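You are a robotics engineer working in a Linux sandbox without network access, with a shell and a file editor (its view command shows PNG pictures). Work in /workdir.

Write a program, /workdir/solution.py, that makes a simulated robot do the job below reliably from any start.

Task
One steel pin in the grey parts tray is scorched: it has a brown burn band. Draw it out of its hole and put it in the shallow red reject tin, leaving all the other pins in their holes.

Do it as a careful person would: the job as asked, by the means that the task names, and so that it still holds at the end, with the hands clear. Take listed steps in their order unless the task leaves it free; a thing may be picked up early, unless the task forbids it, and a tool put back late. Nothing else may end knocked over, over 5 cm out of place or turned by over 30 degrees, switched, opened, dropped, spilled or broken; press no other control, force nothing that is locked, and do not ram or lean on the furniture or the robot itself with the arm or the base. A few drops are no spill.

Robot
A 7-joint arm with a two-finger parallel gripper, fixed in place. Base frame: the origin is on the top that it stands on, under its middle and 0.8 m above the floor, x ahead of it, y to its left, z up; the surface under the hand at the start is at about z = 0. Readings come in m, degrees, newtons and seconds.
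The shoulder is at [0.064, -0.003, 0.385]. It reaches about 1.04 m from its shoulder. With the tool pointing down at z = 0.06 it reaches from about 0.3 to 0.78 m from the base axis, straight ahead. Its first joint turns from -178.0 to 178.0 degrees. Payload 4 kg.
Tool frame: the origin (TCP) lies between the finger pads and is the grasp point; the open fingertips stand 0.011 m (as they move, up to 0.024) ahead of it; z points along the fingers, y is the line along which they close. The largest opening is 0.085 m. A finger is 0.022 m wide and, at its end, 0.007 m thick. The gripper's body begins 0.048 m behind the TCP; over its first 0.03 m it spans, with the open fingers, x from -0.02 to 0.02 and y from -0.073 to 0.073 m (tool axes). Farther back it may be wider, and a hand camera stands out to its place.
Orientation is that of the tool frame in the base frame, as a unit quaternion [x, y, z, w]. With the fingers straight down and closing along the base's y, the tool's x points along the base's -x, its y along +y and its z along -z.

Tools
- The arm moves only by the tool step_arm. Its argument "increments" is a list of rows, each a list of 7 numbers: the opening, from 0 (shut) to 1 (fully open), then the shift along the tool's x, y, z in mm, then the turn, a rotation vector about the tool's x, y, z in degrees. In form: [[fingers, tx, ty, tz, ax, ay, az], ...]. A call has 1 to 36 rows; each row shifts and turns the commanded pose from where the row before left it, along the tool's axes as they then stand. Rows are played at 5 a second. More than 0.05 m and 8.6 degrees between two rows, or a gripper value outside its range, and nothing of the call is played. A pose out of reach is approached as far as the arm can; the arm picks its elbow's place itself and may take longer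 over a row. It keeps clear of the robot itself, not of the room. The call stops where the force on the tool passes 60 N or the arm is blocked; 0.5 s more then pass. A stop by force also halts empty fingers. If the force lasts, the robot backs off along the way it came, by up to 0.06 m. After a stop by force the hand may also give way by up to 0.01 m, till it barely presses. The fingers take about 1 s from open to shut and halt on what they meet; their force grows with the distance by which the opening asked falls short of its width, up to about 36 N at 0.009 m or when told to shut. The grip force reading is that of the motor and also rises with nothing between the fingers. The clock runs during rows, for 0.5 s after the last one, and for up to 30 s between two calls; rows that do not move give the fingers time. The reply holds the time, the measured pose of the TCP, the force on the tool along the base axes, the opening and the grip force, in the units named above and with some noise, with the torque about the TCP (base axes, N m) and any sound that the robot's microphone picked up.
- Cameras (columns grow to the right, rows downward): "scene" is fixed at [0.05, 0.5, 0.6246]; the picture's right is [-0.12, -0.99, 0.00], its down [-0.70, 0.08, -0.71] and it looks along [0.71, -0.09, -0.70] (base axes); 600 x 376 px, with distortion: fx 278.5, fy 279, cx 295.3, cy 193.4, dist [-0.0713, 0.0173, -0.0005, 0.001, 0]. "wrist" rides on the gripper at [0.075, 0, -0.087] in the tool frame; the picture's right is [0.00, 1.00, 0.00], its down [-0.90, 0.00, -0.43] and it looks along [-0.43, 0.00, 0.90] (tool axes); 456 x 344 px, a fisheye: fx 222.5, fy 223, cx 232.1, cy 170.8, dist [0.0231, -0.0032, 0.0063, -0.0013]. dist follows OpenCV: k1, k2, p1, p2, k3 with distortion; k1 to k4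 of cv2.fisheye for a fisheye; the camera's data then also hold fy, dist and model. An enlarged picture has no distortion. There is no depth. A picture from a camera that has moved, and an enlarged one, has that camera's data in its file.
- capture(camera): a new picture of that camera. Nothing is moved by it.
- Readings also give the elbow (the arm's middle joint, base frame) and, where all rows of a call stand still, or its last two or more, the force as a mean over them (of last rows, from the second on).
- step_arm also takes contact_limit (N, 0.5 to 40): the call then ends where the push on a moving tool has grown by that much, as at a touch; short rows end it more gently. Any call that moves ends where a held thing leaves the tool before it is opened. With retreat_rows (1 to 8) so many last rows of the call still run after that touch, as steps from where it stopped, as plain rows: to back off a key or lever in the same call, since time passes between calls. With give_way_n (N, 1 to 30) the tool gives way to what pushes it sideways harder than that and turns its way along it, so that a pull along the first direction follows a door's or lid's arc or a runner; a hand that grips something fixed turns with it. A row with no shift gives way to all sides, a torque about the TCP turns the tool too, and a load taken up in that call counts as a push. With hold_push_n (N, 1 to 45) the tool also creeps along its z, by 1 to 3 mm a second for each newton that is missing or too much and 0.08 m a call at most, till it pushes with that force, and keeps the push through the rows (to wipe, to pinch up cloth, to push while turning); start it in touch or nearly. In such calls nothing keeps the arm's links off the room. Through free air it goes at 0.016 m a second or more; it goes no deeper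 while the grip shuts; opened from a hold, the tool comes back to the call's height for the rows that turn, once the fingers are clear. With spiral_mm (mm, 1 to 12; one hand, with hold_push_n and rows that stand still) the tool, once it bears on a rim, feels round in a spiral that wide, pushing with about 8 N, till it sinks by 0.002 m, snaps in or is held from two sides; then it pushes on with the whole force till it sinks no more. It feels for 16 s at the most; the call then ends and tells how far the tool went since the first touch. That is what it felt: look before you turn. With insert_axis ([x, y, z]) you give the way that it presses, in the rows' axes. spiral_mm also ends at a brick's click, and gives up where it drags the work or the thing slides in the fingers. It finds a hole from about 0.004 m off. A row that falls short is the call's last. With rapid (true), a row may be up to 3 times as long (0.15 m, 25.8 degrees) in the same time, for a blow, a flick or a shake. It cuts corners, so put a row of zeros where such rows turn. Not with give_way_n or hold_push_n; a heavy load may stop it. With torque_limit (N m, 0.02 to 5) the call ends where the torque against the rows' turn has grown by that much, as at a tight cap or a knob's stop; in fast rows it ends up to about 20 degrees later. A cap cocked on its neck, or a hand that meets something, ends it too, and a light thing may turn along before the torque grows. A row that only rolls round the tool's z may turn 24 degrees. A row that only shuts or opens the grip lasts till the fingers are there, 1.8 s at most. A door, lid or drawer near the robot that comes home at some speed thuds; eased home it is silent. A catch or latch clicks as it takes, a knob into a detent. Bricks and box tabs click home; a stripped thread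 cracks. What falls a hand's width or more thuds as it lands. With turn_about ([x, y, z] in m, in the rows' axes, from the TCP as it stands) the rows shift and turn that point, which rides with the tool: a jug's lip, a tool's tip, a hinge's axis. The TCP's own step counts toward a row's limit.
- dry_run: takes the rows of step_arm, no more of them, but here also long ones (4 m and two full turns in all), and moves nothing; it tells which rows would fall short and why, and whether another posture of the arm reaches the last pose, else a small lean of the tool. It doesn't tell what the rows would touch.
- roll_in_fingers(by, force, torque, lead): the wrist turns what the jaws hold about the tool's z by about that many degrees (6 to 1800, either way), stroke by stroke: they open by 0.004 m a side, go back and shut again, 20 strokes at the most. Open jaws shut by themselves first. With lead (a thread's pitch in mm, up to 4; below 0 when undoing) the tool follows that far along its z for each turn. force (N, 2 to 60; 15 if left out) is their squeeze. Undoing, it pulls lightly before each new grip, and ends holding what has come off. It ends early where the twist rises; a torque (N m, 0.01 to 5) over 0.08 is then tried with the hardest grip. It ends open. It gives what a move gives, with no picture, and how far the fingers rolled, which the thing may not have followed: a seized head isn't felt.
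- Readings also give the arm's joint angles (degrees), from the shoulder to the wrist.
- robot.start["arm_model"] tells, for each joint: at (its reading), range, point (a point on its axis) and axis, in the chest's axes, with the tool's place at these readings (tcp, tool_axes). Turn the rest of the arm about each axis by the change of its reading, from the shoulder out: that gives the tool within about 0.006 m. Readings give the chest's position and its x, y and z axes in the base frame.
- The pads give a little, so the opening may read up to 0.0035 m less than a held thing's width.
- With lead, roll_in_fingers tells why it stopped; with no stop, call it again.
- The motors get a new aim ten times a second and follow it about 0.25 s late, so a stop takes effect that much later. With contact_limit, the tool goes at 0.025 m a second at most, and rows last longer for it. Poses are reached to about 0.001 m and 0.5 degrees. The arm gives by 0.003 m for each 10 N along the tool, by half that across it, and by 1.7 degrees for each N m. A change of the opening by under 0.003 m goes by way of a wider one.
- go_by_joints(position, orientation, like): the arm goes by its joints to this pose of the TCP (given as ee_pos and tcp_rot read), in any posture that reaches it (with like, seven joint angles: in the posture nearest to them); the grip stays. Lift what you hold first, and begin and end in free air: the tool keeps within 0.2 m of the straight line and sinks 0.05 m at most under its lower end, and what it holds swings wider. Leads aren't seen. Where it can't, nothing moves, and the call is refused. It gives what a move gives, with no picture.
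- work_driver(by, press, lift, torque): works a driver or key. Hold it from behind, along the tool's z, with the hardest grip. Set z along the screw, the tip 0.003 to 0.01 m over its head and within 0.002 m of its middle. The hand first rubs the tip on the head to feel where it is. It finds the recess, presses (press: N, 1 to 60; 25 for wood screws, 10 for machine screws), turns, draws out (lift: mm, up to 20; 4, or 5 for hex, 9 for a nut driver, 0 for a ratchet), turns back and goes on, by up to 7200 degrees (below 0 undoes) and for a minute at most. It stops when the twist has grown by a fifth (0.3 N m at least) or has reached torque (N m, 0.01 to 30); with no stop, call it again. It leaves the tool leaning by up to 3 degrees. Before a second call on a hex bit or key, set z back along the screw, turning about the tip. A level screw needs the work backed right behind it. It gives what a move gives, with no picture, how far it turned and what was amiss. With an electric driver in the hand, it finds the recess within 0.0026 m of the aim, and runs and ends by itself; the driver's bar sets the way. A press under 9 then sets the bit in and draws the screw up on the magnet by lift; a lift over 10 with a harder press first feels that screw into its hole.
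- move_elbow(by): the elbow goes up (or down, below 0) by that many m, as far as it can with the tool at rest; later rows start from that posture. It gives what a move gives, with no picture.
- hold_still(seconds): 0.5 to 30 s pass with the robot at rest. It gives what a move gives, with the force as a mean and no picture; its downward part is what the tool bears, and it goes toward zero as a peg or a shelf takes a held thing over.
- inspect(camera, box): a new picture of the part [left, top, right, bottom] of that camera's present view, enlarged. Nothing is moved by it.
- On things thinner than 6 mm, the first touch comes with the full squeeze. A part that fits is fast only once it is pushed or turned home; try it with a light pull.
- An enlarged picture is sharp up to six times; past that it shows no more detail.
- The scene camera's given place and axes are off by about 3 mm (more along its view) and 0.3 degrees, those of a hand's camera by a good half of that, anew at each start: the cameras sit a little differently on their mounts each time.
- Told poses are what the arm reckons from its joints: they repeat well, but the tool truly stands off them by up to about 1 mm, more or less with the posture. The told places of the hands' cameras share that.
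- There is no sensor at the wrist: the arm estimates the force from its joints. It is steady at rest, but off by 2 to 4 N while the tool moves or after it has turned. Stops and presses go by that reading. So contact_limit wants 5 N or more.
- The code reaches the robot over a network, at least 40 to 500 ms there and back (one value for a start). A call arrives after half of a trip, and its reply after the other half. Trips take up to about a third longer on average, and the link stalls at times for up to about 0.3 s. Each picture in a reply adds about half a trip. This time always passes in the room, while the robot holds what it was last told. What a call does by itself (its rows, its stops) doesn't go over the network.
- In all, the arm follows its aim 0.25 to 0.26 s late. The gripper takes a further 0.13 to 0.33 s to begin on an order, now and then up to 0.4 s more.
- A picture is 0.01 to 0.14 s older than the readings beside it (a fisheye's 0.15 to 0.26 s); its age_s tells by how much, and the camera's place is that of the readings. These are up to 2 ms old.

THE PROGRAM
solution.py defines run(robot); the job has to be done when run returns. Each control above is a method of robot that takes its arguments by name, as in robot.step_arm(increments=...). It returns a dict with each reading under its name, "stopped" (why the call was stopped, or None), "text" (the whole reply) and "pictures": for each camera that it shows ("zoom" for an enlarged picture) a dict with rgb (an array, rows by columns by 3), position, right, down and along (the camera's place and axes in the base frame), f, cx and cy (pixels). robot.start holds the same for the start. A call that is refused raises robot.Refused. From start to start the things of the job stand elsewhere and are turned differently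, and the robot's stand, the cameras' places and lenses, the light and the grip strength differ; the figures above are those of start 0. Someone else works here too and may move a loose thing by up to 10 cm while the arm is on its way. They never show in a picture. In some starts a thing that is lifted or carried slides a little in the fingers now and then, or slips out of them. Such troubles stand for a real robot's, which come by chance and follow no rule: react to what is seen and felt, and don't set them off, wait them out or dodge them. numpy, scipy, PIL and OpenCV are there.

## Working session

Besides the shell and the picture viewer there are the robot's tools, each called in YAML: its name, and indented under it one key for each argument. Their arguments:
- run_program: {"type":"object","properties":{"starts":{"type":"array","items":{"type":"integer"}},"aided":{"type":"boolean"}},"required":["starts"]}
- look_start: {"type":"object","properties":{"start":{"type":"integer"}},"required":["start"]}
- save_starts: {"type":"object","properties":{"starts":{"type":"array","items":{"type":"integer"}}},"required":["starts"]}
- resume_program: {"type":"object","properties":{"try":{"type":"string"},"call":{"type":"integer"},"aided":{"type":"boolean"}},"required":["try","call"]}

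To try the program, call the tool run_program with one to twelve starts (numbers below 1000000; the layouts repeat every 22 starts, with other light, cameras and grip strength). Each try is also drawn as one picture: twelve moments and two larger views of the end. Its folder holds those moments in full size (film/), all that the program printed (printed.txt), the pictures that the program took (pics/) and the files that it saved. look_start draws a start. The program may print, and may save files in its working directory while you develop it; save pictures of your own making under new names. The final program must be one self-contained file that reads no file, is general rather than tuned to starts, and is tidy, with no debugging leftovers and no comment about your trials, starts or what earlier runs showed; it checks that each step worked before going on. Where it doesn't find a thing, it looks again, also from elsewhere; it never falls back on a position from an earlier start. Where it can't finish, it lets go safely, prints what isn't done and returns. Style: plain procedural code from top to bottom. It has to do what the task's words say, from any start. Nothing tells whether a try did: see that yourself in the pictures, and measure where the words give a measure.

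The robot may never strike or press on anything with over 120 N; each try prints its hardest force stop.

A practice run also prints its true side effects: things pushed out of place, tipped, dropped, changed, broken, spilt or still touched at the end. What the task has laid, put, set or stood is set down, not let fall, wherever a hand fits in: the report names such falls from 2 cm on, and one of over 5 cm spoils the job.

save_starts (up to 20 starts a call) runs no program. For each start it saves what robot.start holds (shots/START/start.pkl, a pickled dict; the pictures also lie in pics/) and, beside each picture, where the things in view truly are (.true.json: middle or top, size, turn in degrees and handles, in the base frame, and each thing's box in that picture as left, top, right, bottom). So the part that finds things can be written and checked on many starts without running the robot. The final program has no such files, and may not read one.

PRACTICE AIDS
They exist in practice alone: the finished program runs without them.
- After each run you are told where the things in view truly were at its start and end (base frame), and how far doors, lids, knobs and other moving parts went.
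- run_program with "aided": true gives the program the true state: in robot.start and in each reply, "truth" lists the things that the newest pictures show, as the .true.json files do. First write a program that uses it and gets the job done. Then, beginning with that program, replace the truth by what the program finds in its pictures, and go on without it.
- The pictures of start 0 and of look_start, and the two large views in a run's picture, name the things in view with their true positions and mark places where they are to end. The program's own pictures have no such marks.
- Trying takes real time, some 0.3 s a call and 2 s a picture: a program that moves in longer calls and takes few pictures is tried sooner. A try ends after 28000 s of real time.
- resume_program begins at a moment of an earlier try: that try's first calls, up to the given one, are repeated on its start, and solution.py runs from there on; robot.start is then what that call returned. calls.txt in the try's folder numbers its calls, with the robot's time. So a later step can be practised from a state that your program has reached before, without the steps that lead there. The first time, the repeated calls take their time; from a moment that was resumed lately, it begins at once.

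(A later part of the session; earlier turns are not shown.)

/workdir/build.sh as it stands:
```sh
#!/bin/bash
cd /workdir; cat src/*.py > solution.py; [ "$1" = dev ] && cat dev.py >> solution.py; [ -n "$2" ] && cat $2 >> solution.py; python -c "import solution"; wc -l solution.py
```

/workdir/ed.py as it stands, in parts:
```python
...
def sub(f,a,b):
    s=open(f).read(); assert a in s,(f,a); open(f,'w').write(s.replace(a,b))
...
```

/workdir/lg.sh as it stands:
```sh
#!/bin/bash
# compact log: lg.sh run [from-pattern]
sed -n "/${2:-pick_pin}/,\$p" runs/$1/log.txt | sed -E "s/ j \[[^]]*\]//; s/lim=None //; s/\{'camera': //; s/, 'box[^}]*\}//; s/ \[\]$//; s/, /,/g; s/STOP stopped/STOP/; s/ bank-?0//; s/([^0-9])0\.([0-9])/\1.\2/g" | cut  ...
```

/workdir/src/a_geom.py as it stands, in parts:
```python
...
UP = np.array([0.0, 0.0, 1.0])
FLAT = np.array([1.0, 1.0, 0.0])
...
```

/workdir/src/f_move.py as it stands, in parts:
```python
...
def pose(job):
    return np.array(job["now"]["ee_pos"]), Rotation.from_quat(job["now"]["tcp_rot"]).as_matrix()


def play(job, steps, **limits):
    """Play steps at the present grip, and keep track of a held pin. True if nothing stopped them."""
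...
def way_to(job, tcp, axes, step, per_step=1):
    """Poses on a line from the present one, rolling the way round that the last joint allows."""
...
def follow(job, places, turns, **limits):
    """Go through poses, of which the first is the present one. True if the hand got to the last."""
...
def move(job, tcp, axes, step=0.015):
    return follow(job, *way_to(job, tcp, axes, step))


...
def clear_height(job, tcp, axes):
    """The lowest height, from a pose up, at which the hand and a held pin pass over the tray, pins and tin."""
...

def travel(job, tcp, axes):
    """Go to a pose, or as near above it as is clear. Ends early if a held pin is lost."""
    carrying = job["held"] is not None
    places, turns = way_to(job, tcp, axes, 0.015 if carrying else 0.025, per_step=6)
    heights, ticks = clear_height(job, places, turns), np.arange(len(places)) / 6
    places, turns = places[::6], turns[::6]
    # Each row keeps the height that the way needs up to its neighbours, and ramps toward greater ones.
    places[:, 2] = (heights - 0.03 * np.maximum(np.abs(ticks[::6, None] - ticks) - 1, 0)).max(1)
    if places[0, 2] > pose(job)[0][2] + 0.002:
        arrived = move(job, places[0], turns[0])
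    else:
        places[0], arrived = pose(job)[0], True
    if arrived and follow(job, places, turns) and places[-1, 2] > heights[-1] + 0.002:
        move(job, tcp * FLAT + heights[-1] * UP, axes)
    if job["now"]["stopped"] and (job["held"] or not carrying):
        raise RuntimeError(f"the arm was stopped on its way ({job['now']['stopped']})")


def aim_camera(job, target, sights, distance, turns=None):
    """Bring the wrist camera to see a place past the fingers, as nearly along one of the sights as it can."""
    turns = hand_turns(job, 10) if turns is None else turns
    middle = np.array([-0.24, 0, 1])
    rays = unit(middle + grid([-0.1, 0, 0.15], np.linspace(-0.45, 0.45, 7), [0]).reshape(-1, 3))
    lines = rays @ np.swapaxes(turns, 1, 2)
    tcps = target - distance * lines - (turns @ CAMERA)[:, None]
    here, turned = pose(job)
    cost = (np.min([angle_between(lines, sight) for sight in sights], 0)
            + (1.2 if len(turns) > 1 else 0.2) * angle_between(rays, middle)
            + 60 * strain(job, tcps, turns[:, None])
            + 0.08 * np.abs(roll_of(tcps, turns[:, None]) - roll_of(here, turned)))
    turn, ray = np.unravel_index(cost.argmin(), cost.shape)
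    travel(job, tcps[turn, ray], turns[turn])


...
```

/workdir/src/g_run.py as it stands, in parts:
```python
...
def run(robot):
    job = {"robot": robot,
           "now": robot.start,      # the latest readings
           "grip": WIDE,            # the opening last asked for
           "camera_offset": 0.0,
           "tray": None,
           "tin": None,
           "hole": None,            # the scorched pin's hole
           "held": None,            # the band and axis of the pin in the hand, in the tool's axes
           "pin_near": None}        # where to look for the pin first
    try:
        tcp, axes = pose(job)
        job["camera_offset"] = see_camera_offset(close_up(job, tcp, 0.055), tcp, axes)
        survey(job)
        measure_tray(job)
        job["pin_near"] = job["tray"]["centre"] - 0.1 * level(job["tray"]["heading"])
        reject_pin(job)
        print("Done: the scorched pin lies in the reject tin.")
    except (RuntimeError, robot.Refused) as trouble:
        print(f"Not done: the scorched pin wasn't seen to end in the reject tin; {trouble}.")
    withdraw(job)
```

```bash
cd /workdir && cat src/a_geom.py src/b_see.py src/c_pin.py src/d_cal.py
```

```text
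"""Draw the scorched pin out of the parts tray and lay it in the red reject tin.

Lengths are in metres and angles in degrees, in the base frame unless a name or comment says otherwise.
"""
import cv2
import numpy as np
from scipy import linalg, ndimage
from scipy.spatial.transform import Rotation

UP = np.array([0.0, 0.0, 1.0])
FLAT = np.array([1.0, 1.0, 0.0])

# The tray, along and across its rows of holes.
TRAY_TOP = 0.040
TRAY_HALF = np.array([0.171, 0.142])
HANDLE_SIZE, HANDLE_TAPER = np.array([0.033, 0.066]), 0.6
HOLE_PITCH = np.array([0.0203, 0.032])
HOLE_COUNT = (12, 9)

# The tin, along and across its long side.
TIN_RIM, TIN_FLOOR = 0.035, 0.003
TIN_HALF = np.array([0.065, 0.045])
TIN_FLOOR_HALF = np.array([0.061, 0.041])

# A pin, along its axis from the middle of the burn band: steel shank, cone, thin black tip.
PIN_FOOT, PIN_SHOULDER, PIN_NECK, PIN_TIP, PIN_END = -0.0355, 0.0065, 0.0115, 0.0205, 0.0295
PIN_LENGTH, SHANK_RADIUS, TIP_RADIUS = PIN_END - PIN_FOOT, 0.006, 0.0025
SEATED_BAND = TRAY_TOP + 0.0185

# The arm, and the hand in the tool's axes.
SHOULDER = np.array([0.064, -0.003, 0.385])
UPPER_ARM, FOREARM, HAND_LENGTH = 0.42, 0.314, 0.31
WRIST_REACH, LEAST_BEND, ROLL_LIMIT = 0.715, 15, 150
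WIDE, PLAY = 0.085, 0.009
OPEN_TIPS, SHUT_TIPS, FINGER_HALF = 0.011, 0.024, 0.011
CAMERA = np.array([0.075, 0.0, -0.087])

ATTEMPTS = 8


# ---------------------------------------------------------------- geometry

def wrap(angle):
    return (angle + 180) % 360 - 180


def unit(v):
    return v / (np.linalg.norm(v, axis=-1, keepdims=True) + 1e-12)


def level(heading):
    """The horizontal unit vector of a heading."""
    angle = np.radians(heading)
    return np.stack([np.cos(angle), np.sin(angle), 0 * angle], -1)


def downward(heading, tilt):
    """The unit vector that leans from straight down toward a heading."""
    return level(heading) * np.sin(np.radians(tilt)) - UP * np.cos(np.radians(tilt))


def bearing(v):
    return np.degrees(np.arctan2(v[..., 1], v[..., 0]))


def angle_between(a, b):
    return np.degrees(np.arccos(np.clip((unit(a) * unit(b)).sum(-1), -1, 1)))


def plan_axes(heading):
    """Two rows: the directions along and across a heading."""
    return np.array([level(heading), level(heading + 90)])


def in_plan(thing, points):
    """Places along and across a thing, from its centre."""
    return (points - thing["centre"]) @ plan_axes(thing["heading"]).T


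def grid(*ticks):
    return np.stack(np.meshgrid(*ticks, indexing="ij"), -1)


def hole_places():
    """The tray's holes, along and across it."""
    return grid(*[np.arange(n) - (n - 1) / 2 for n in HOLE_COUNT]).reshape(-1, 2) * HOLE_PITCH


# ---------------------------------------------------------------- cameras

def project(pic, points):
    """Pixel columns and rows of points; far outside the picture for points that it can't show."""
    d = points - pic["position"]
    depth = np.maximum(d @ pic["along"], 1e-4)
    x, y = d @ pic["right"] / depth, d @ pic["down"] / depth
    r = np.hypot(x, y) + 1e-9
    if pic.get("model") == "fisheye":
        t = np.arctan(r)
        scale = t * np.polyval([*pic["dist"][::-1], 1], t * t) / r
        x, y = x * scale, y * scale
    elif "dist" in pic:
        k1, k2, p1, p2, k3 = pic["dist"]
        scale = np.polyval([k3, k2, k1, 1], r * r)
        x, y = (x * scale + 2 * p1 * x * y + p2 * (r * r + 2 * x * x),
                y * scale + 2 * p2 * x * y + p1 * (r * r + 2 * y * y))
    pixels = np.stack([pic["f"] * x + pic["cx"], pic.get("fy", pic["f"]) * y + pic["cy"]], -1)
    return np.where(r[..., None] < 2.0, pixels, -1e4)


def sample(pic, image, points, **outside):
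    """The values of a one-channel image where the points show in it."""
    pixels = project(pic, points)
    return ndimage.map_coordinates(image, [pixels[..., 1], pixels[..., 0]], order=1, **outside)


def brightness(pic):
    return pic["rgb"].astype(np.float32).mean(-1) + 4


def redness(pic):
    """1 on the tin's red paint, else 0."""
    r, g, b = cv2.split(cv2.GaussianBlur(pic["rgb"].astype(np.float32), (0, 0), 0.7))
    return ((r > 1.6 * g + 4) & (r > 1.5 * b + 4) & (g - b < 0.3 * (r - g))).astype(np.float32)


def floor_grid(centre, half, step, height, heading=0.0):
    """A square of points on a level plane."""
    ticks = np.arange(-half, half + step / 2, step)
    return centre * FLAT + grid(ticks, ticks) @ plan_axes(heading) + height * UP


# ---------------------------------------------------------------- seeing the tray and the tin

def hole_pattern(heading, step):
    """Two kernels for the tray from above: a dot for each hole, and a busy field in a plain margin."""
    size = int(0.23 / step)
    pattern = np.zeros((2 * size + 1, 2 * size + 1), np.uint8)
    for x, y, _ in hole_places() @ plan_axes(heading) / step + size:
        cv2.circle(pattern, (round(y * 16), round(x * 16)), round(16 * 0.005 / step), 255, -1, cv2.LINE_AA, 4)
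    pattern = pattern.astype(np.float32)
    pattern -= cv2.GaussianBlur(pattern, (0, 0), 0.008 / step)
    plan = np.abs(floor_grid(0 * UP, size * step, step, 0) @ plan_axes(heading).T)
    beyond = (plan - HOLE_PITCH * HOLE_COUNT / 2).max(-1)
    field, margin = beyond < 0, (beyond > 0) & (beyond < 0.03)
    return pattern / np.abs(pattern).sum(), np.float32(field / field.sum() - 0.5 * margin / margin.sum())


def match_holes(pic, centre, half, step, headings):
    """The best fit of the hole pattern in a square of the picture."""
    points = floor_grid(centre, half, step, TRAY_TOP)
    shade = sample(pic, np.log(brightness(pic)), points, cval=4.5)
    spots = np.tanh((cv2.GaussianBlur(shade, (0, 0), 0.008 / step) - shade) / 0.2)
    best = {"score": -1.0}
    for heading in headings:
        dots, busy = hole_pattern(heading, step)
        fit = cv2.filter2D(spots, -1, dots) * (0.5 + cv2.filter2D(np.abs(spots), -1, busy))
        at = np.unravel_index(fit.argmax(), fit.shape)
        if fit[at] > best["score"]:
            best = {"score": float(fit[at]), "centre": points[at] * FLAT, "heading": float(heading)}
    return best


def see_tray(pic):
    """The tray's centre and the heading of its rows, away from the robot, with a score."""
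    tray = match_holes(pic, 0 * UP, 1.1, 0.004, np.arange(0, 180, 3))
    tray = match_holes(pic, tray["centre"], 0.28, 0.002, tray["heading"] + np.arange(-2, 2.1, 0.5))
    if level(tray["heading"]) @ tray["centre"] < 0:
        tray["heading"] -= 180
    return tray


def see_tin(pic, centre, half, step):
    """The red patch that is most like the tin's outline, with its misfit; None if there is none."""
    points = floor_grid(centre, half, step, TIN_RIM)
    red = sample(pic, redness(pic), points) > 0.5
    red = ndimage.binary_opening(red)
    patches, count = ndimage.label(ndimage.binary_dilation(red, iterations=round(0.012 / step)))
    shrink = 1 - TIN_RIM / pic["position"][2]
    best = None
    for label in range(1, count + 1):
        patch = points[red & (patches == label)]
        if len(patch) * step ** 2 < 0.002:
            continue
        turn = cv2.minAreaRect(np.float32(patch[:, :2] * 1000))[2]
        for heading in (turn, turn + 90):
            axes = plan_axes(heading)
            plan = (patch - pic["position"]) @ axes.T
            sign = np.sign(plan.mean(0))
            near, far = (plan * sign).min(0), (plan * sign).max(0)
            # The edges far from the camera are the rim; the near ones may be the foot of the wall.
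            middle = far + step / 2 - TIN_HALF
            gap = near - step / 2 - np.minimum(middle - TIN_HALF, (middle - TIN_FLOOR_HALF) * shrink)
            misfit = float(np.abs(gap).max())
            if best is None or misfit < best["misfit"]:
                best = {"centre": pic["position"] * FLAT + ((middle + gap / 2) * sign) @ axes,
                        "heading": heading, "misfit": misfit}
    return best


def see_clutter(pic, tin):
    """A millimetre map of the tin's floor: 0 where it is free, rising near its walls and the scrap in it."""
    floor = floor_grid(tin["centre"], 0.1, 0.001, TIN_FLOOR + SHANK_RADIUS, tin["heading"])
    room = (TIN_FLOOR_HALF - np.abs(in_plan(tin, floor))).min(-1)
    r, g, _ = cv2.split(cv2.GaussianBlur(pic["rgb"].astype(np.float32), (0, 0), 0.7) + 4)
    tint = sample(pic, np.log(r / g), floor)
    scrap = np.float32((tint < 0.4 * np.median(tint[room > 0])) & (room > 0))
    return cv2.GaussianBlur(ndimage.maximum_filter(scrap, 7), (0, 0), 2.5) + np.maximum(1 - room / 0.008, 0)


# ---------------------------------------------------------------- seeing the scorched pin

def add_colour_maps(pic):
    """Store in the picture how brown, how black and how light each pixel is."""
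    millimetre = pic["f"] * 0.005
    rgb = cv2.GaussianBlur(pic["rgb"].astype(np.float32), (0, 0), max(0.7, 0.3 * millimetre))
    r, g, b = cv2.split(rgb + 20)
    brown, paint = np.minimum(np.log(r / g), 1.2 * np.log(g / b)), redness(pic) > 0
    neutral = np.percentile(np.append(brown[~paint], 0), 30)
    brown = np.float32(np.where(paint, neutral, brown.clip(neutral, 0.5)))
    # Glints and blue temper spots leave gaps in the band.
    gap = cv2.getStructuringElement(cv2.MORPH_ELLIPSE, (2 * round(2 * millimetre) + 1,) * 2)
    pic["brown"] = cv2.morphologyEx(brown, cv2.MORPH_CLOSE, gap)
    pic["black"] = 1 / (1 + (rgb.max(-1) / 40) ** 2)
    pic["light"] = np.log(g)
    return pic


def correlate(values, mask):
    """The correlation of patches with masks, and the least step in value from any side into the mask."""
    def mean(patches, weights):
        return (patches * weights).sum((-1, -2)) / (weights.sum((-1, -2)) + 1e-9)

    halves = [pair for k in (-1, -2) for pair in zip(np.split(values, 2, k), np.split(1 - mask, 2, k))]
    step = mean(values, mask) - np.max([mean(*half) for half in halves], 0)
    values, mask = (a - a.mean((-1, -2), keepdims=True) for a in (values, mask))
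    match = (values * mask).mean((-1, -2)) / (values.std((-1, -2)) * mask.std((-1, -2)) + 1e-6)
    return match.clip(min=0), step.clip(min=0)


def cylinder_patch(pic, colour, band, axis, start, end, radius, capped=False):
    """A patch of a colour map round a stretch of the pin, and the mask of that stretch in it."""
    band, axis = np.broadcast_arrays(band, axis)
    middle, half = band + axis * (start + end) / 2, (end - start) / 2
    sight = unit(middle - pic["position"])
    side = unit(np.cross(axis, sight))
    lengthwise = np.cross(sight, side)
    spread, facing = ((axis * v).sum(-1)[..., None, None] for v in (lengthwise, -sight))
    s, w = np.meshgrid(np.linspace(-1, 1, 16) * (radius + 0.0025), np.linspace(-1, 1, 24) * (half + radius + 0.001))
    points = (middle[..., None, None, :] + s[..., None] * side[..., None, None, :]
              + w[..., None] * lengthwise[..., None, None, :])
    bulge = facing * np.sqrt(np.maximum(radius ** 2 - s ** 2, 0))
    low, high = -half * spread - bulge, half * spread + (np.abs(bulge) if capped else -bulge)
    inside = np.minimum(np.minimum(w - low, high - w), radius - np.abs(s))
    return sample(pic, pic[colour], points, mode="nearest"), np.clip(0.5 + inside / 0.0012, 0, 1)


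def band_score(pic, band, axis):
    match, step = correlate(*cylinder_patch(pic, "brown", band, axis, -PIN_SHOULDER, PIN_SHOULDER, SHANK_RADIUS))
    return match * np.tanh(step / 0.08)


def tip_score(pic, band, axis):
    match, step = correlate(*cylinder_patch(pic, "black", band, axis, PIN_NECK, PIN_END, TIP_RADIUS, capped=True))
    return match * np.tanh((step / 0.15) ** 2)


def shank_score(pic, band, axis):
    """The shiny shank shows stripes along itself."""
    light = cylinder_patch(pic, "light", band, axis, -0.024, -0.01, SHANK_RADIUS)[0][..., 6:18, :]
    across = np.abs(np.diff(light.mean(-2))).mean(-1)
    along = np.abs(np.diff(light, axis=-2)).mean((-1, -2))
    return np.clip(2 * across / (along + 0.04), 0.4, 1)


def pin_score(pic, band, axis):
    """How much the picture looks like the scorched pin, for arrays of band places and axes: 0 to 1."""
    return band_score(pic, band, axis) * np.sqrt(tip_score(pic, band, axis) * shank_score(pic, band, axis))


def refine_pin(pics, band, axis, depth_spread):
    """Close in on the best score nearby: draw poses, keep the best of them, and draw again round those."""
    rng = np.random.default_rng(0)
    sight = np.tile(unit(band - pics[0]["position"]), 2)
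    ends = np.hstack([band, band + PIN_TIP * axis]) + rng.normal(0, 0.0015, (200, 6))
    ends += sight * (rng.normal(0, depth_spread, (200, 1)) + rng.normal(0, 0.003, (200, 1)) * np.repeat([1, 0], 3))
    for _ in range(8):
        axes = unit(ends[:, 3:] - ends[:, :3])
        bands = ends[:, 3:] - PIN_TIP * axes
        scores = np.prod([pin_score(pic, bands, axes) for pic in pics], 0) ** (1 / len(pics))
        best = np.hstack([bands, ends[:, 3:]])[np.argsort(-scores)[:16]]
        ends = np.vstack([best, rng.multivariate_normal(best[:5].mean(0), np.cov(best.T) + 1e-8 * np.eye(6), 100)])
    return {"band": bands[scores.argmax()], "axis": axes[scores.argmax()], "score": float(scores.max())}


def see_pins(pic, points):
    """Matches of the scorched pin, the best first, on a millimetre grid of places where its band may be."""
    brown = sample(pic, pic["brown"], points, cval=float(np.median(pic["brown"])))
    blob = cv2.GaussianBlur(brown, (0, 0), 3.5) - cv2.GaussianBlur(brown, (0, 0), 9)
    peaks = blob == ndimage.maximum_filter(blob, 9)
    spots = points[peaks][np.argsort(-blob[peaks])[:40]]
    axes = np.array([-downward(heading, tilt) for tilt, count in ((0, 1), (20, 16), (40, 29), (65, 40), (90, 45))
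                     for heading in np.linspace(0, 360, count, endpoint=False)])
    fits = []
    for spot in sorted(spots, key=lambda spot: -pin_score(pic, spot, axes).max())[:3]:
        bands = spot + 0.002 * np.vstack([0 * UP, level(np.arange(0, 360, 72))])
        scores = pin_score(pic, bands[:, None], axes)
        band, axis = np.unravel_index(scores.argmax(), scores.shape)
        fits.append(dict(refine_pin([pic], bands[band], axes[axis], 0.012), spot=spot))
    return sorted(fits, key=lambda fit: -fit["score"])


def see_pin_near(pic, place, half):
    return see_pins(pic, floor_grid(place, half, 0.001, place[2]))[0]


def see_slide(pic, band, axis):
    """How far along its axis the held pin's band is from where it should be; 0 if it can't be made out."""
    slides = np.arange(-0.03, 0.03, 0.001)
    scores = band_score(pic, band + np.outer(slides, axis), axis)
    return slides[scores.argmax()] if scores.max() > 0.3 else 0.0


def crossing(origins, targets):
    """The point nearest to the lines through each origin and its target."""
    across = [np.eye(3) - np.outer(d, d) for d in unit(np.array(targets) - origins)]
    return np.linalg.solve(sum(across), sum(a @ o for a, o in zip(across, origins)))


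def triangulate_pin(pics, fits):
    """The pin's pose in space from its matches in pictures taken from different places."""
    origins = [pic["position"] for pic in pics]
    band = crossing(origins, [fit["band"] for fit in fits])
    tip = crossing(origins, [fit["band"] + PIN_TIP * fit["axis"] for fit in fits])
    poses = [refine_pin(pics, band, axis, 0.003) for axis in (unit(tip - band), *(fit["axis"] for fit in fits))]
    return dict(max(poses, key=lambda pin: pin["score"]), sight=unit(band - np.mean(origins, 0)))


def see_camera_offset(pic, tcp, axes):
    """How far the wrist camera sits beside its told place, from the line about which the open fingers mirror."""
    offsets = np.arange(-0.006, 0.006, 0.0001)
    finger = grid(np.arange(-0.025, 0.01, 0.001), WIDE / 2 + np.arange(-0.003, 0.015, 0.0006), [OPEN_TIPS])[:, :, 0]
    shade = np.log(cv2.GaussianBlur(brightness(pic), (0, 0), 1.5))
    middles = tcp - offsets[:, None, None, None] * axes[:, 1]
    left, right = (np.tanh(np.diff(sample(pic, shade, middles + finger * [1, side, 1] @ axes.T)) / 0.15)
                   for side in (-1, 1))
    return offsets[(left * right).sum((1, 2)).argmax()]
```

```bash
cd /workdir && cat src/e_plan.py
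```

```text
# ---------------------------------------------------------------- poses of the hand

def hand_axes(heading, pointing):
    """The tool's axes, as columns: fingers down and closing across a heading, then swung to point as given."""
    across, halfway = level(heading + 90), unit(pointing - UP)
    y = across - 2 * halfway * (halfway * across).sum(-1, keepdims=True)
    return np.stack([np.cross(y, pointing), y, pointing], -1)


def heading_of(axes):
    return np.degrees(np.arctan2(-axes[..., 0, 1] - axes[..., 1, 0], axes[..., 1, 1] - axes[..., 0, 0]))


def roll_of(tcp, axes):
    """About what the last joint reads at a pose."""
    return wrap(heading_of(axes) + 180 - bearing(tcp - SHOULDER))


def hand_turns(job, step, banks=(0,)):
    """Orientations to choose from: all headings, leaning fore and aft, and banking sideways."""
    headings = job["tray"]["heading"] + np.arange(0, 360, step)
    angles = grid(headings, 180 - np.linspace(-35, 35, 9), banks).reshape(-1, 3)
    return Rotation.from_euler("ZYX", angles, degrees=True).as_matrix()


def strain(job, tcp, axes):
    """How awkward poses are: 0 for easy ones, 1 for too much.

    An easy pose is within reach, keeps the arm in the open sector between tray and tin, keeps the last joint
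    off its ends, and keeps the hand bent down from the forearm, so that the wrist doesn't flip over.
    """
    pointing = axes[..., 2]
    arm = tcp - HAND_LENGTH * pointing - SHOULDER
    span, outward = np.linalg.norm(arm, axis=-1), unit(arm * FLAT)
    tray, tin = (unit((job[name]["centre"] - SHOULDER) * FLAT) for name in ("tray", "tin"))
    outside = angle_between(outward, tray + tin) - angle_between(tray, tin) / 2 - 5
    forearm_dip = (np.arccos(np.clip((FOREARM ** 2 + span ** 2 - UPPER_ARM ** 2) / (2 * FOREARM * span), -1, 1))
                   - np.arcsin(arm[..., 2] / span))
    bend = np.degrees(np.arctan2(-pointing[..., 2], (pointing * outward).sum(-1)) - forearm_dip)
    excesses = ((span - WRIST_REACH) / 0.012, outside / 8, (np.abs(roll_of(tcp, axes)) - ROLL_LIMIT) / 10,
                (LEAST_BEND - bend) / 12)
    return sum(np.maximum(excess, 0) for excess in excesses)


def tips_ahead(opening):
    """How far the fingertips stand ahead of the TCP."""
    return np.interp(opening, [0.02, 0.05, 0.07, WIDE], [SHUT_TIPS, 0.021, 0.017, OPEN_TIPS])


def hand_outline(width):
    """Points on the hand as it opens from a width, in the tool's axes: pads, their backs, knuckles, body, camera."""
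    pad, tips = min(width + PLAY, WIDE) / 2, tips_ahead(width)
    across = np.linspace(-FINGER_HALF, FINGER_HALF, 6)
    parts = [grid(across, [pad, pad + 0.007], tips - np.arange(0, 0.04, 0.007)),
             grid(across, [pad + 0.014], tips - np.arange(0.009, 0.05, 0.007)),
             grid([-0.02, 0, 0.02], pad + np.linspace(0.005, 0.03, 5), [-0.025]),
             grid([-0.02, 0, 0.02], np.linspace(0, 0.073, 10), [-0.048]),
             grid([-0.04, 0.04, 0.07, 0.095], np.linspace(0, 0.03, 5), [-0.08])]
    half = np.vstack([part.reshape(-1, 3) for part in parts])
    return np.vstack([half, half * [1, -1, 1]])


def pin_outline(band, axis):
    """Points round a pin's shank, and the end of its tip."""
    ring = level(np.arange(0, 360, 45))[:, :2] @ linalg.null_space(axis[None]).T * SHANK_RADIUS
    shank = band + np.linspace(PIN_FOOT, PIN_SHOULDER, 4)[:, None, None] * axis + ring
    return np.vstack([*shank, band + PIN_END * axis])


def placed(points, tcp, axes):
    """Points of the tool in the base frame, for one pose or an array of them."""
    return tcp[..., None, :] + points @ np.swapaxes(axes, -1, -2)


def ground_height(job, points, margin):
    """The height of the bench, tray or tin under points, with the things widened by a margin."""
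    tray, tin = (np.abs(in_plan(job[name], points)) for name in ("tray", "tin"))
    handle = (tray - [TRAY_HALF[0], 0]) @ [[1, HANDLE_TAPER], [0, 1]]
    return np.select([(tray < TRAY_HALF + margin).all(-1) | (np.abs(handle) < HANDLE_SIZE + margin).all(-1),
                      (tin < TIN_FLOOR_HALF - margin).all(-1), (tin < TIN_HALF + margin).all(-1)],
                     [TRAY_TOP, TIN_FLOOR, TIN_RIM], 0.0)


def nearest_hole(tray, points):
    middle = (np.array(HOLE_COUNT) - 1) / 2
    index = np.clip(np.round(in_plan(tray, points) / HOLE_PITCH + middle), 0, 2 * middle)
    return tray["centre"] + (index - middle) * HOLE_PITCH @ plan_axes(tray["heading"])


def pins_height(job, points, margin):
    """The height of the other pins under points; every hole but the scorched pin's counts as filled."""
    holes = nearest_hole(job["tray"], points)
    distance = np.linalg.norm(points * FLAT - holes, axis=-1) - margin
    if job["hole"] is not None:
        distance[np.linalg.norm(holes - job["hole"], axis=-1) < 0.01] = np.inf
    return np.select([distance < TIP_RADIUS, distance < SHANK_RADIUS],
                     [SEATED_BAND + PIN_END, SEATED_BAND + PIN_NECK], 0.0)


def rate_grips(job, pin, turns, width, along, aside):
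    """The places and costs of grips in many orientations at one point of the pin, which lies aside in the pads."""
    outline, tips = hand_outline(width), tips_ahead(width)
    tcps = pin["band"] + along * pin["axis"] - turns @ [*aside, tips - SHANK_RADIUS] - 0.005 * UP
    points = placed(outline, tcps, turns)
    tcps[:, 2] += np.maximum((ground_height(job, points, 0.002) + 0.002 - points[..., 2]).max(-1), 0)
    points = placed(outline, tcps, turns)
    crowding = sum((pins_height(job, points, margin) > points[..., 2]).mean(-1) for margin in (-0.002, 0.001))
    stretch = np.arange(PIN_FOOT, PIN_SHOULDER if along < PIN_SHOULDER else PIN_END, 0.001)
    x, _, z = np.moveaxis((pin["band"] + np.outer(stretch, pin["axis"]) - tcps[:, None]) @ turns, -1, 0)
    depth = np.minimum(FINGER_HALF - np.abs(x), tips - z)
    covered = 0.001 * np.clip(depth / 0.004, 0, 1).sum(-1)
    effort = strain(job, tcps, turns)
    endways = turns[..., 2] @ pin["axis"]
    off_rows = np.abs(turns[..., 1] @ level(job["tray"]["heading"]))
    cost = (effort + 10 * crowding + endways ** 2 + 0.1 * turns[:, 2, 0] + 0.5 * off_rows
            + 10 * abs(along + 0.012) + 40 * np.hypot(*aside) + 20 * width - np.minimum(covered / 0.012, 1))
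    return tcps, np.where((covered > 0.003) & (depth.max(-1) > 0.0015) & (effort < 1), cost, np.inf)


def plan_grip(job, pin):
    """The pose and width at which the pads hold the pin best and meet nothing else.

    That is across the shank if there is room. Near a wall it may be off centre, across the tip, or end to end.
    """
    turns = hand_turns(job, 4, banks=(-16, -8, 0, 8, 16))
    slant = np.abs(angle_between(turns[..., 1], pin["axis"]) - 90)
    roomy = [(slant, 2 * SHANK_RADIUS, along, (0, 0)) for along in (-0.012, -0.004, -0.02, 0.004)]
    tight = [(slant, 2 * (SHANK_RADIUS if along < PIN_SHOULDER else TIP_RADIUS), along, (0, y))
             for along in (-0.039, -0.03, -0.015, 0, 0.025, 0.033) for y in (-0.004, 0, 0.004)]
    tight += [(2 * (90 - slant), PIN_LENGTH, PIN_END - PIN_LENGTH / 2, (x, 0)) for x in np.linspace(-0.008, 0.008, 5)]
    for grips in (roomy, tight):
        best, best_cost = None, np.inf
        for skew, width, along, aside in grips:
            square = skew < 11.5
            tcps, cost = rate_grips(job, pin, turns[square], width, along, aside)
            cost += 0.035 * skew[square]
            if cost.min(initial=np.inf) < best_cost:
                best, best_cost = (tcps[cost.argmin()], turns[square][cost.argmin()], width), cost.min()
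        if best:
            return best
    raise RuntimeError("the fingers don't fit round it where it lies")


def plan_draw_out(job, pin, tcp, axes):
    """The least shift along a lying pin that brings it out from under the tray's handle."""
    shifts = np.outer(sorted(np.linspace(-0.06, 0.06, 61), key=abs), pin["axis"] * FLAT)
    points = np.vstack([pin_outline(pin["band"], pin["axis"]), placed(hand_outline(0), tcp, axes)]) + shifts[:, None]
    return shifts[(ground_height(job, points, 0.002) > points[..., 2] + 0.015).sum(-1).argmin()]


def plan_release(job):
    """The pose in which the held pin rests lowest on a free part of the tin's floor."""
    tin, (band, axis, width) = job["tin"], job["held"]
    spots = floor_grid(tin["centre"], 0.048, 0.004, TIN_FLOOR, tin["heading"])
    spots = spots[(np.abs(in_plan(tin, spots)) < TIN_FLOOR_HALF - 0.01).all(-1)]
    outline = np.vstack([hand_outline(width), pin_outline(band, axis)])
    fingertips = outline[outline[:, 2] == tips_ahead(width)]
    turns = hand_turns(job, 10)
    turns = turns[strain(job, tin["centre"] + TIN_RIM * UP, turns) < 1]
    slopes = np.abs(turns[:, 2] @ axis)
    best, best_cost = None, np.inf
    for axes in turns[slopes < slopes.min(initial=1) + 0.3]:
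        lying = grid(np.linspace(-0.5, 0.5, 12) * PIN_LENGTH, [-0.004, 0.004]) @ plan_axes(bearing(axes @ axis))
        tcps = spots + lying[0].mean(0) - axes @ (band + PIN_FOOT * axis)
        points = placed(outline, tcps, axes)
        tcps[:, 2] += (ground_height(job, points, 0.005) - points[..., 2]).max(-1)
        cost = strain(job, tcps, axes) + (tcps + axes @ band)[:, 2] / 0.03
        for footprint in (spots[:, None] + lying.reshape(-1, 3), placed(fingertips, tcps, axes)):
            cells = np.moveaxis(in_plan(tin, footprint), -1, 0) / 0.001 + len(tin["clutter"]) // 2
            met = ndimage.map_coordinates(tin["clutter"], cells, order=1, mode="nearest")
            cost += met.mean(-1) + 0.3 * met.max(-1)
        if cost.min() < best_cost:
            best, best_cost = (tcps[cost.argmin()], axes), cost.min()
    if best is None:
        raise RuntimeError("the reject tin is out of reach")
    return best
```

```bash
cd /workdir && grep -rho "STOP.*" runs/*/log.txt | sed 's/row [0-9]*/row N/' | cut -c1-260 | sort | uniq -c | sort -rn | head; cat slips.sh; ls runs | sed 's/_.*//' | uniq -c; ls runs/*start209; ./lg.sh $(basename runs/*start418) | head -40
```

```text
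     38 STOP stopped in row N: the force on the tool changed by as much as was asked; the commanded pose now lies on the row's line, as far along as the tool got 
#!/bin/bash
for d in runs/$1_*; do echo "$(basename $d) slides: $(grep '< see_slide' $d/log.txt | awk '{print $3}' | tr '\n' ' ') picks: $(grep '< pick_pin' $d/log.txt | awk '{print $3}'| tr '\n' ' ') inplace: $(grep '< tin_in_place' $d/log.txt | awk '{print $3}'| tr '\n' ' ') tri: $(grep '< triang' $d/log.txt | sed 's/.*score=0\.\(..\).*/\1/' | tr '\n' ' ') tray: $(grep '< see_tray' $d/log.txt | sed 's/.*score=0\.\(..\).*/\1/' | tr '\n' ' ') reach: $(grep -c 'out of reach' $d/log.txt) $(grep -o -i 'thud' $d/log.txt | tr '\n' ' ')"; done
      2 003
      4 004
      6 005
      6 006
      2 007
      8 008
      3 009
      1 010
      5 011
     10 012
      6 013
     12 014
      6 015
      6 016
      4 017
      5 018
      6 019
      1 020
calls.txt
film
film.png
log.txt
out.pkl
pics
printed.txt
solution.py
> pick_pin (,{band=[.4994,.6149,.0608] axis=[-.0306,-.012,.9995] score=.6879})
< stands_in_hole True
< plan_grip ([.4891,.6147,.068],R(h1 lean35))
  #15 t=37.9 rows=3 [.4828,.6412,.1546] R(h1 lean26) F [.3,1.8,3.0] op .0209 .0  
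  #16 t=39.5 rows=3 [.4659,.6142,.1184] R(h1 lean35) F [-1.4,-.4,3.7] op .0209 .2  
  #17 t=40.8 rows=2 [.467,.6143,.1012] R(h1 lean35) F [.2,-.3,1.5] op .0209 .0  
  #18 inspect 'wrist'
< see_pins {band=[.5086,.6149,.055] axis=[.178,-.0028,.984] score=.7163 spot=[.4994,.6149,.0608]}[.17]
  #19 t=42.8 rows=1 lim=8 [.4658,.6141,.1006] R(h1 lean35) F [1.0,1.5,1.7] op .0209 .1  
  #20 t=45.8 rows=11 lim=8 [.4884,.6145,.0684] R(h1 lean35) F [-1.3,-1.8,-2.6] op .0209 .1  
  #21 t=47.7 rows=3 [.4883,.6145,.0681] R(h1 lean35) F [-.6,-.5,-1.9] op .0116 24.7  
  #22 t=50.3 rows=9 lim=15 [.4893,.6145,.1028] R(h1 lean35) F [.8,.3,-.5] op .0048 22.3  
  #23 t=52.1 rows=9 lim=6 [.4901,.6146,.0979] R(h1 lean35) F [-.1,-2.8,-.3] op .0048 22.0 STOP in row 5: the force on the tool changed by as much as was asked; the comman
  #24 t=54.3 rows=3 [.4891,.6148,.098] R(h1 lean35) F [1.3,-1.4,-.6] op .0209 .0  
  #25 t=56.4 rows=6 [.4658,.614,.1314] R(h1 lean35) F [2.4,-.1,-.2] op .0209 .0  
< pick_pin False
> measure_tray ()
  #26 t=57.6 rows=2 [.4663,.6138,.1471] R(h1 lean35) F [-.3,.7,-2.1] op .0209 .0  
  #27 t=59.6 rows=5 [.4694,.5509,.2104] R(h1 lean26) F [.4,-2.5,.0] op .0209 .1  
  #28 capture 'wrist'}
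< see_tray {score=.6245 centre=[.612,.552,.0] heading=1.0000}
  #29 t=65.3 rows=3 [.4696,.5505,.2097] R(h1 lean26) F [1.0,-.8,1.2] op .0853 .2  
> measure_tin ()
  #30 t=69.4 rows=16 [.3473,.4105,.143] R(h-69 lean-27) F [.0,-3.0,.4] op .0853 .1  
  #31 t=70.4 rows=1 [.3484,.4096,.1377] R(h-69 lean-26) F [-1.0,-4.3,-1.2] op .0853 .1  
  #32 capture 'wrist'}
< see_tin {centre=[.313,.5056,.0] heading=26.5651 misfit=.0030}
> find_pin ()
  #33 t=72.1 rows=1 [.3494,.4096,.1426] R(h-69 lean-26) F [-.1,-3.8,-1.2] op .0853 .0  
  #34 t=76.3 rows=16 [.4303,.603,.2113] R(h11 lean26) F [-.3,-2.5,-2.8] op .0853 .0  
  #35 capture 'wrist'}
< see_pins {band=[.528,.6208,.0241] axis=[.1878,.0383,.9815] score=.6590 spot=[.4981,.6156,.055]}[.19,.14]
  #36 inspect 'wrist'
< see_pins {band=[.5251,.6212,.0287] axis=[.2116,.0365,.9767] score=.7068 spot=[.4991,.6166,.055]}[.04,.03]
  #37 t=81.5 rows=5 [.5075,.5391,.1574] R(h11 lean26) F [-1.3,-1.8,.6] op .0853 .0  
  #38 t=82.5 rows=1 [.5074,.5391,.1442] R(h11 lean27) F [-2.7,-1.4,-.8] op .0853 .1  
  #39 inspect 'wrist'
< see_pins {band=[.5044,.6217,.0513] axis=[.1073,.0951,.9897] score=.7597 spot=[.4981,.6156,.055]}[.07,.03]
< triangulate_pin {band=[.4992,.6159,.0599] axis=[-.0004,-.0026,1.0] score=.6922}
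< find_pin {band=[.4992,.6159,.0599] axis=[-.0004,-.0026,1.0] score=.6922}
```

```bash
cd /workdir && cp -r src old/src3 && cat ed.py && python - <<'E'
import re
p='src/f_move.py'; s=open(p).read()
a=s.index('def travel('); b=s.index('def aim_camera(')
s=s[:a]+'''def pass_over(job, tcp, axes):
    """Go toward a pose on a way that is raised over the work where it has to be, and end as low as is clear."""
    places, turns = way_to(job, tcp, axes, 0.015 if job["held"] else 0.025, per_step=6)
    heights, ticks = clear_height(job, places, turns), np.arange(len(places)) / 6
    places, turns = places[::6], turns[::6]
    # Each row keeps the height that the way needs up to its neighbours, and ramps toward greater ones.
    places[:, 2] = (heights - 0.03 * np.maximum(np.abs(ticks[::6, None] - ticks) - 1, 0)).max(1)
    if places[0, 2] > pose(job)[0][2] + 0.002:
        arrived = move(job, places[0], turns[0])
    else:
        places[0], arrived = pose(job)[0], True
    if arrived and follow(job, places, turns) and places[-1, 2] > heights[-1] + 0.002:
        move(job, tcp * FLAT + heights[-1] * UP, axes)


def travel(job, tcp, axes):
    """Go to a pose, or as near above it as is clear. Goes on if a held pin only slips; ends early if it is lost."""
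    carrying = job["held"] is not None
    for _ in range(3):
        pass_over(job, tcp, axes)
        stop = job["now"]["stopped"]
        if not stop:
            return
        if not carrying or "force" in stop or "block" in stop:
            break
        play(job, np.zeros((3, 6)))
        if not job["held"]:
            return
    raise RuntimeError(f"the arm didn't get to its place ({stop})")


'''+s[b:]
open(p,'w').write(s)
E
./build.sh dev
```

```text
import re
def sub(f,a,b):
    s=open(f).read(); assert a in s,(f,a); open(f,'w').write(s.replace(a,b))
def subfn(f,name,new):
    s=open(f).read(); m=re.search(r'^def '+name+r'\(.*?(?=^def |\Z)',s,re.S|re.M); assert m,name
    open(f,'w').write(s[:m.start()]+(new.strip('\n')+'\n\n\n' if new else '')+s[m.end():])
965 solution.py
```

```bash
cd /workdir && python - <<'E'
from ed import *
sub('src/f_move.py','''        if not carrying or "force" in stop or "block" in stop:
            break
        play(job, np.zeros((3, 6)))
        if not job["held"]:
            return
''','''        play(job, np.zeros((3, 6)))
        if carrying and not job["held"]:
            return
        if not carrying or "force" in stop or "block" in stop:
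            break
''')
sub('src/g_run.py','''# the band and axis of the pin in the hand, in the tool's axes''','''# the held pin's band and axis, in the tool's axes, and its width''')
E
./build.sh dev
```

```text
965 solution.py
```

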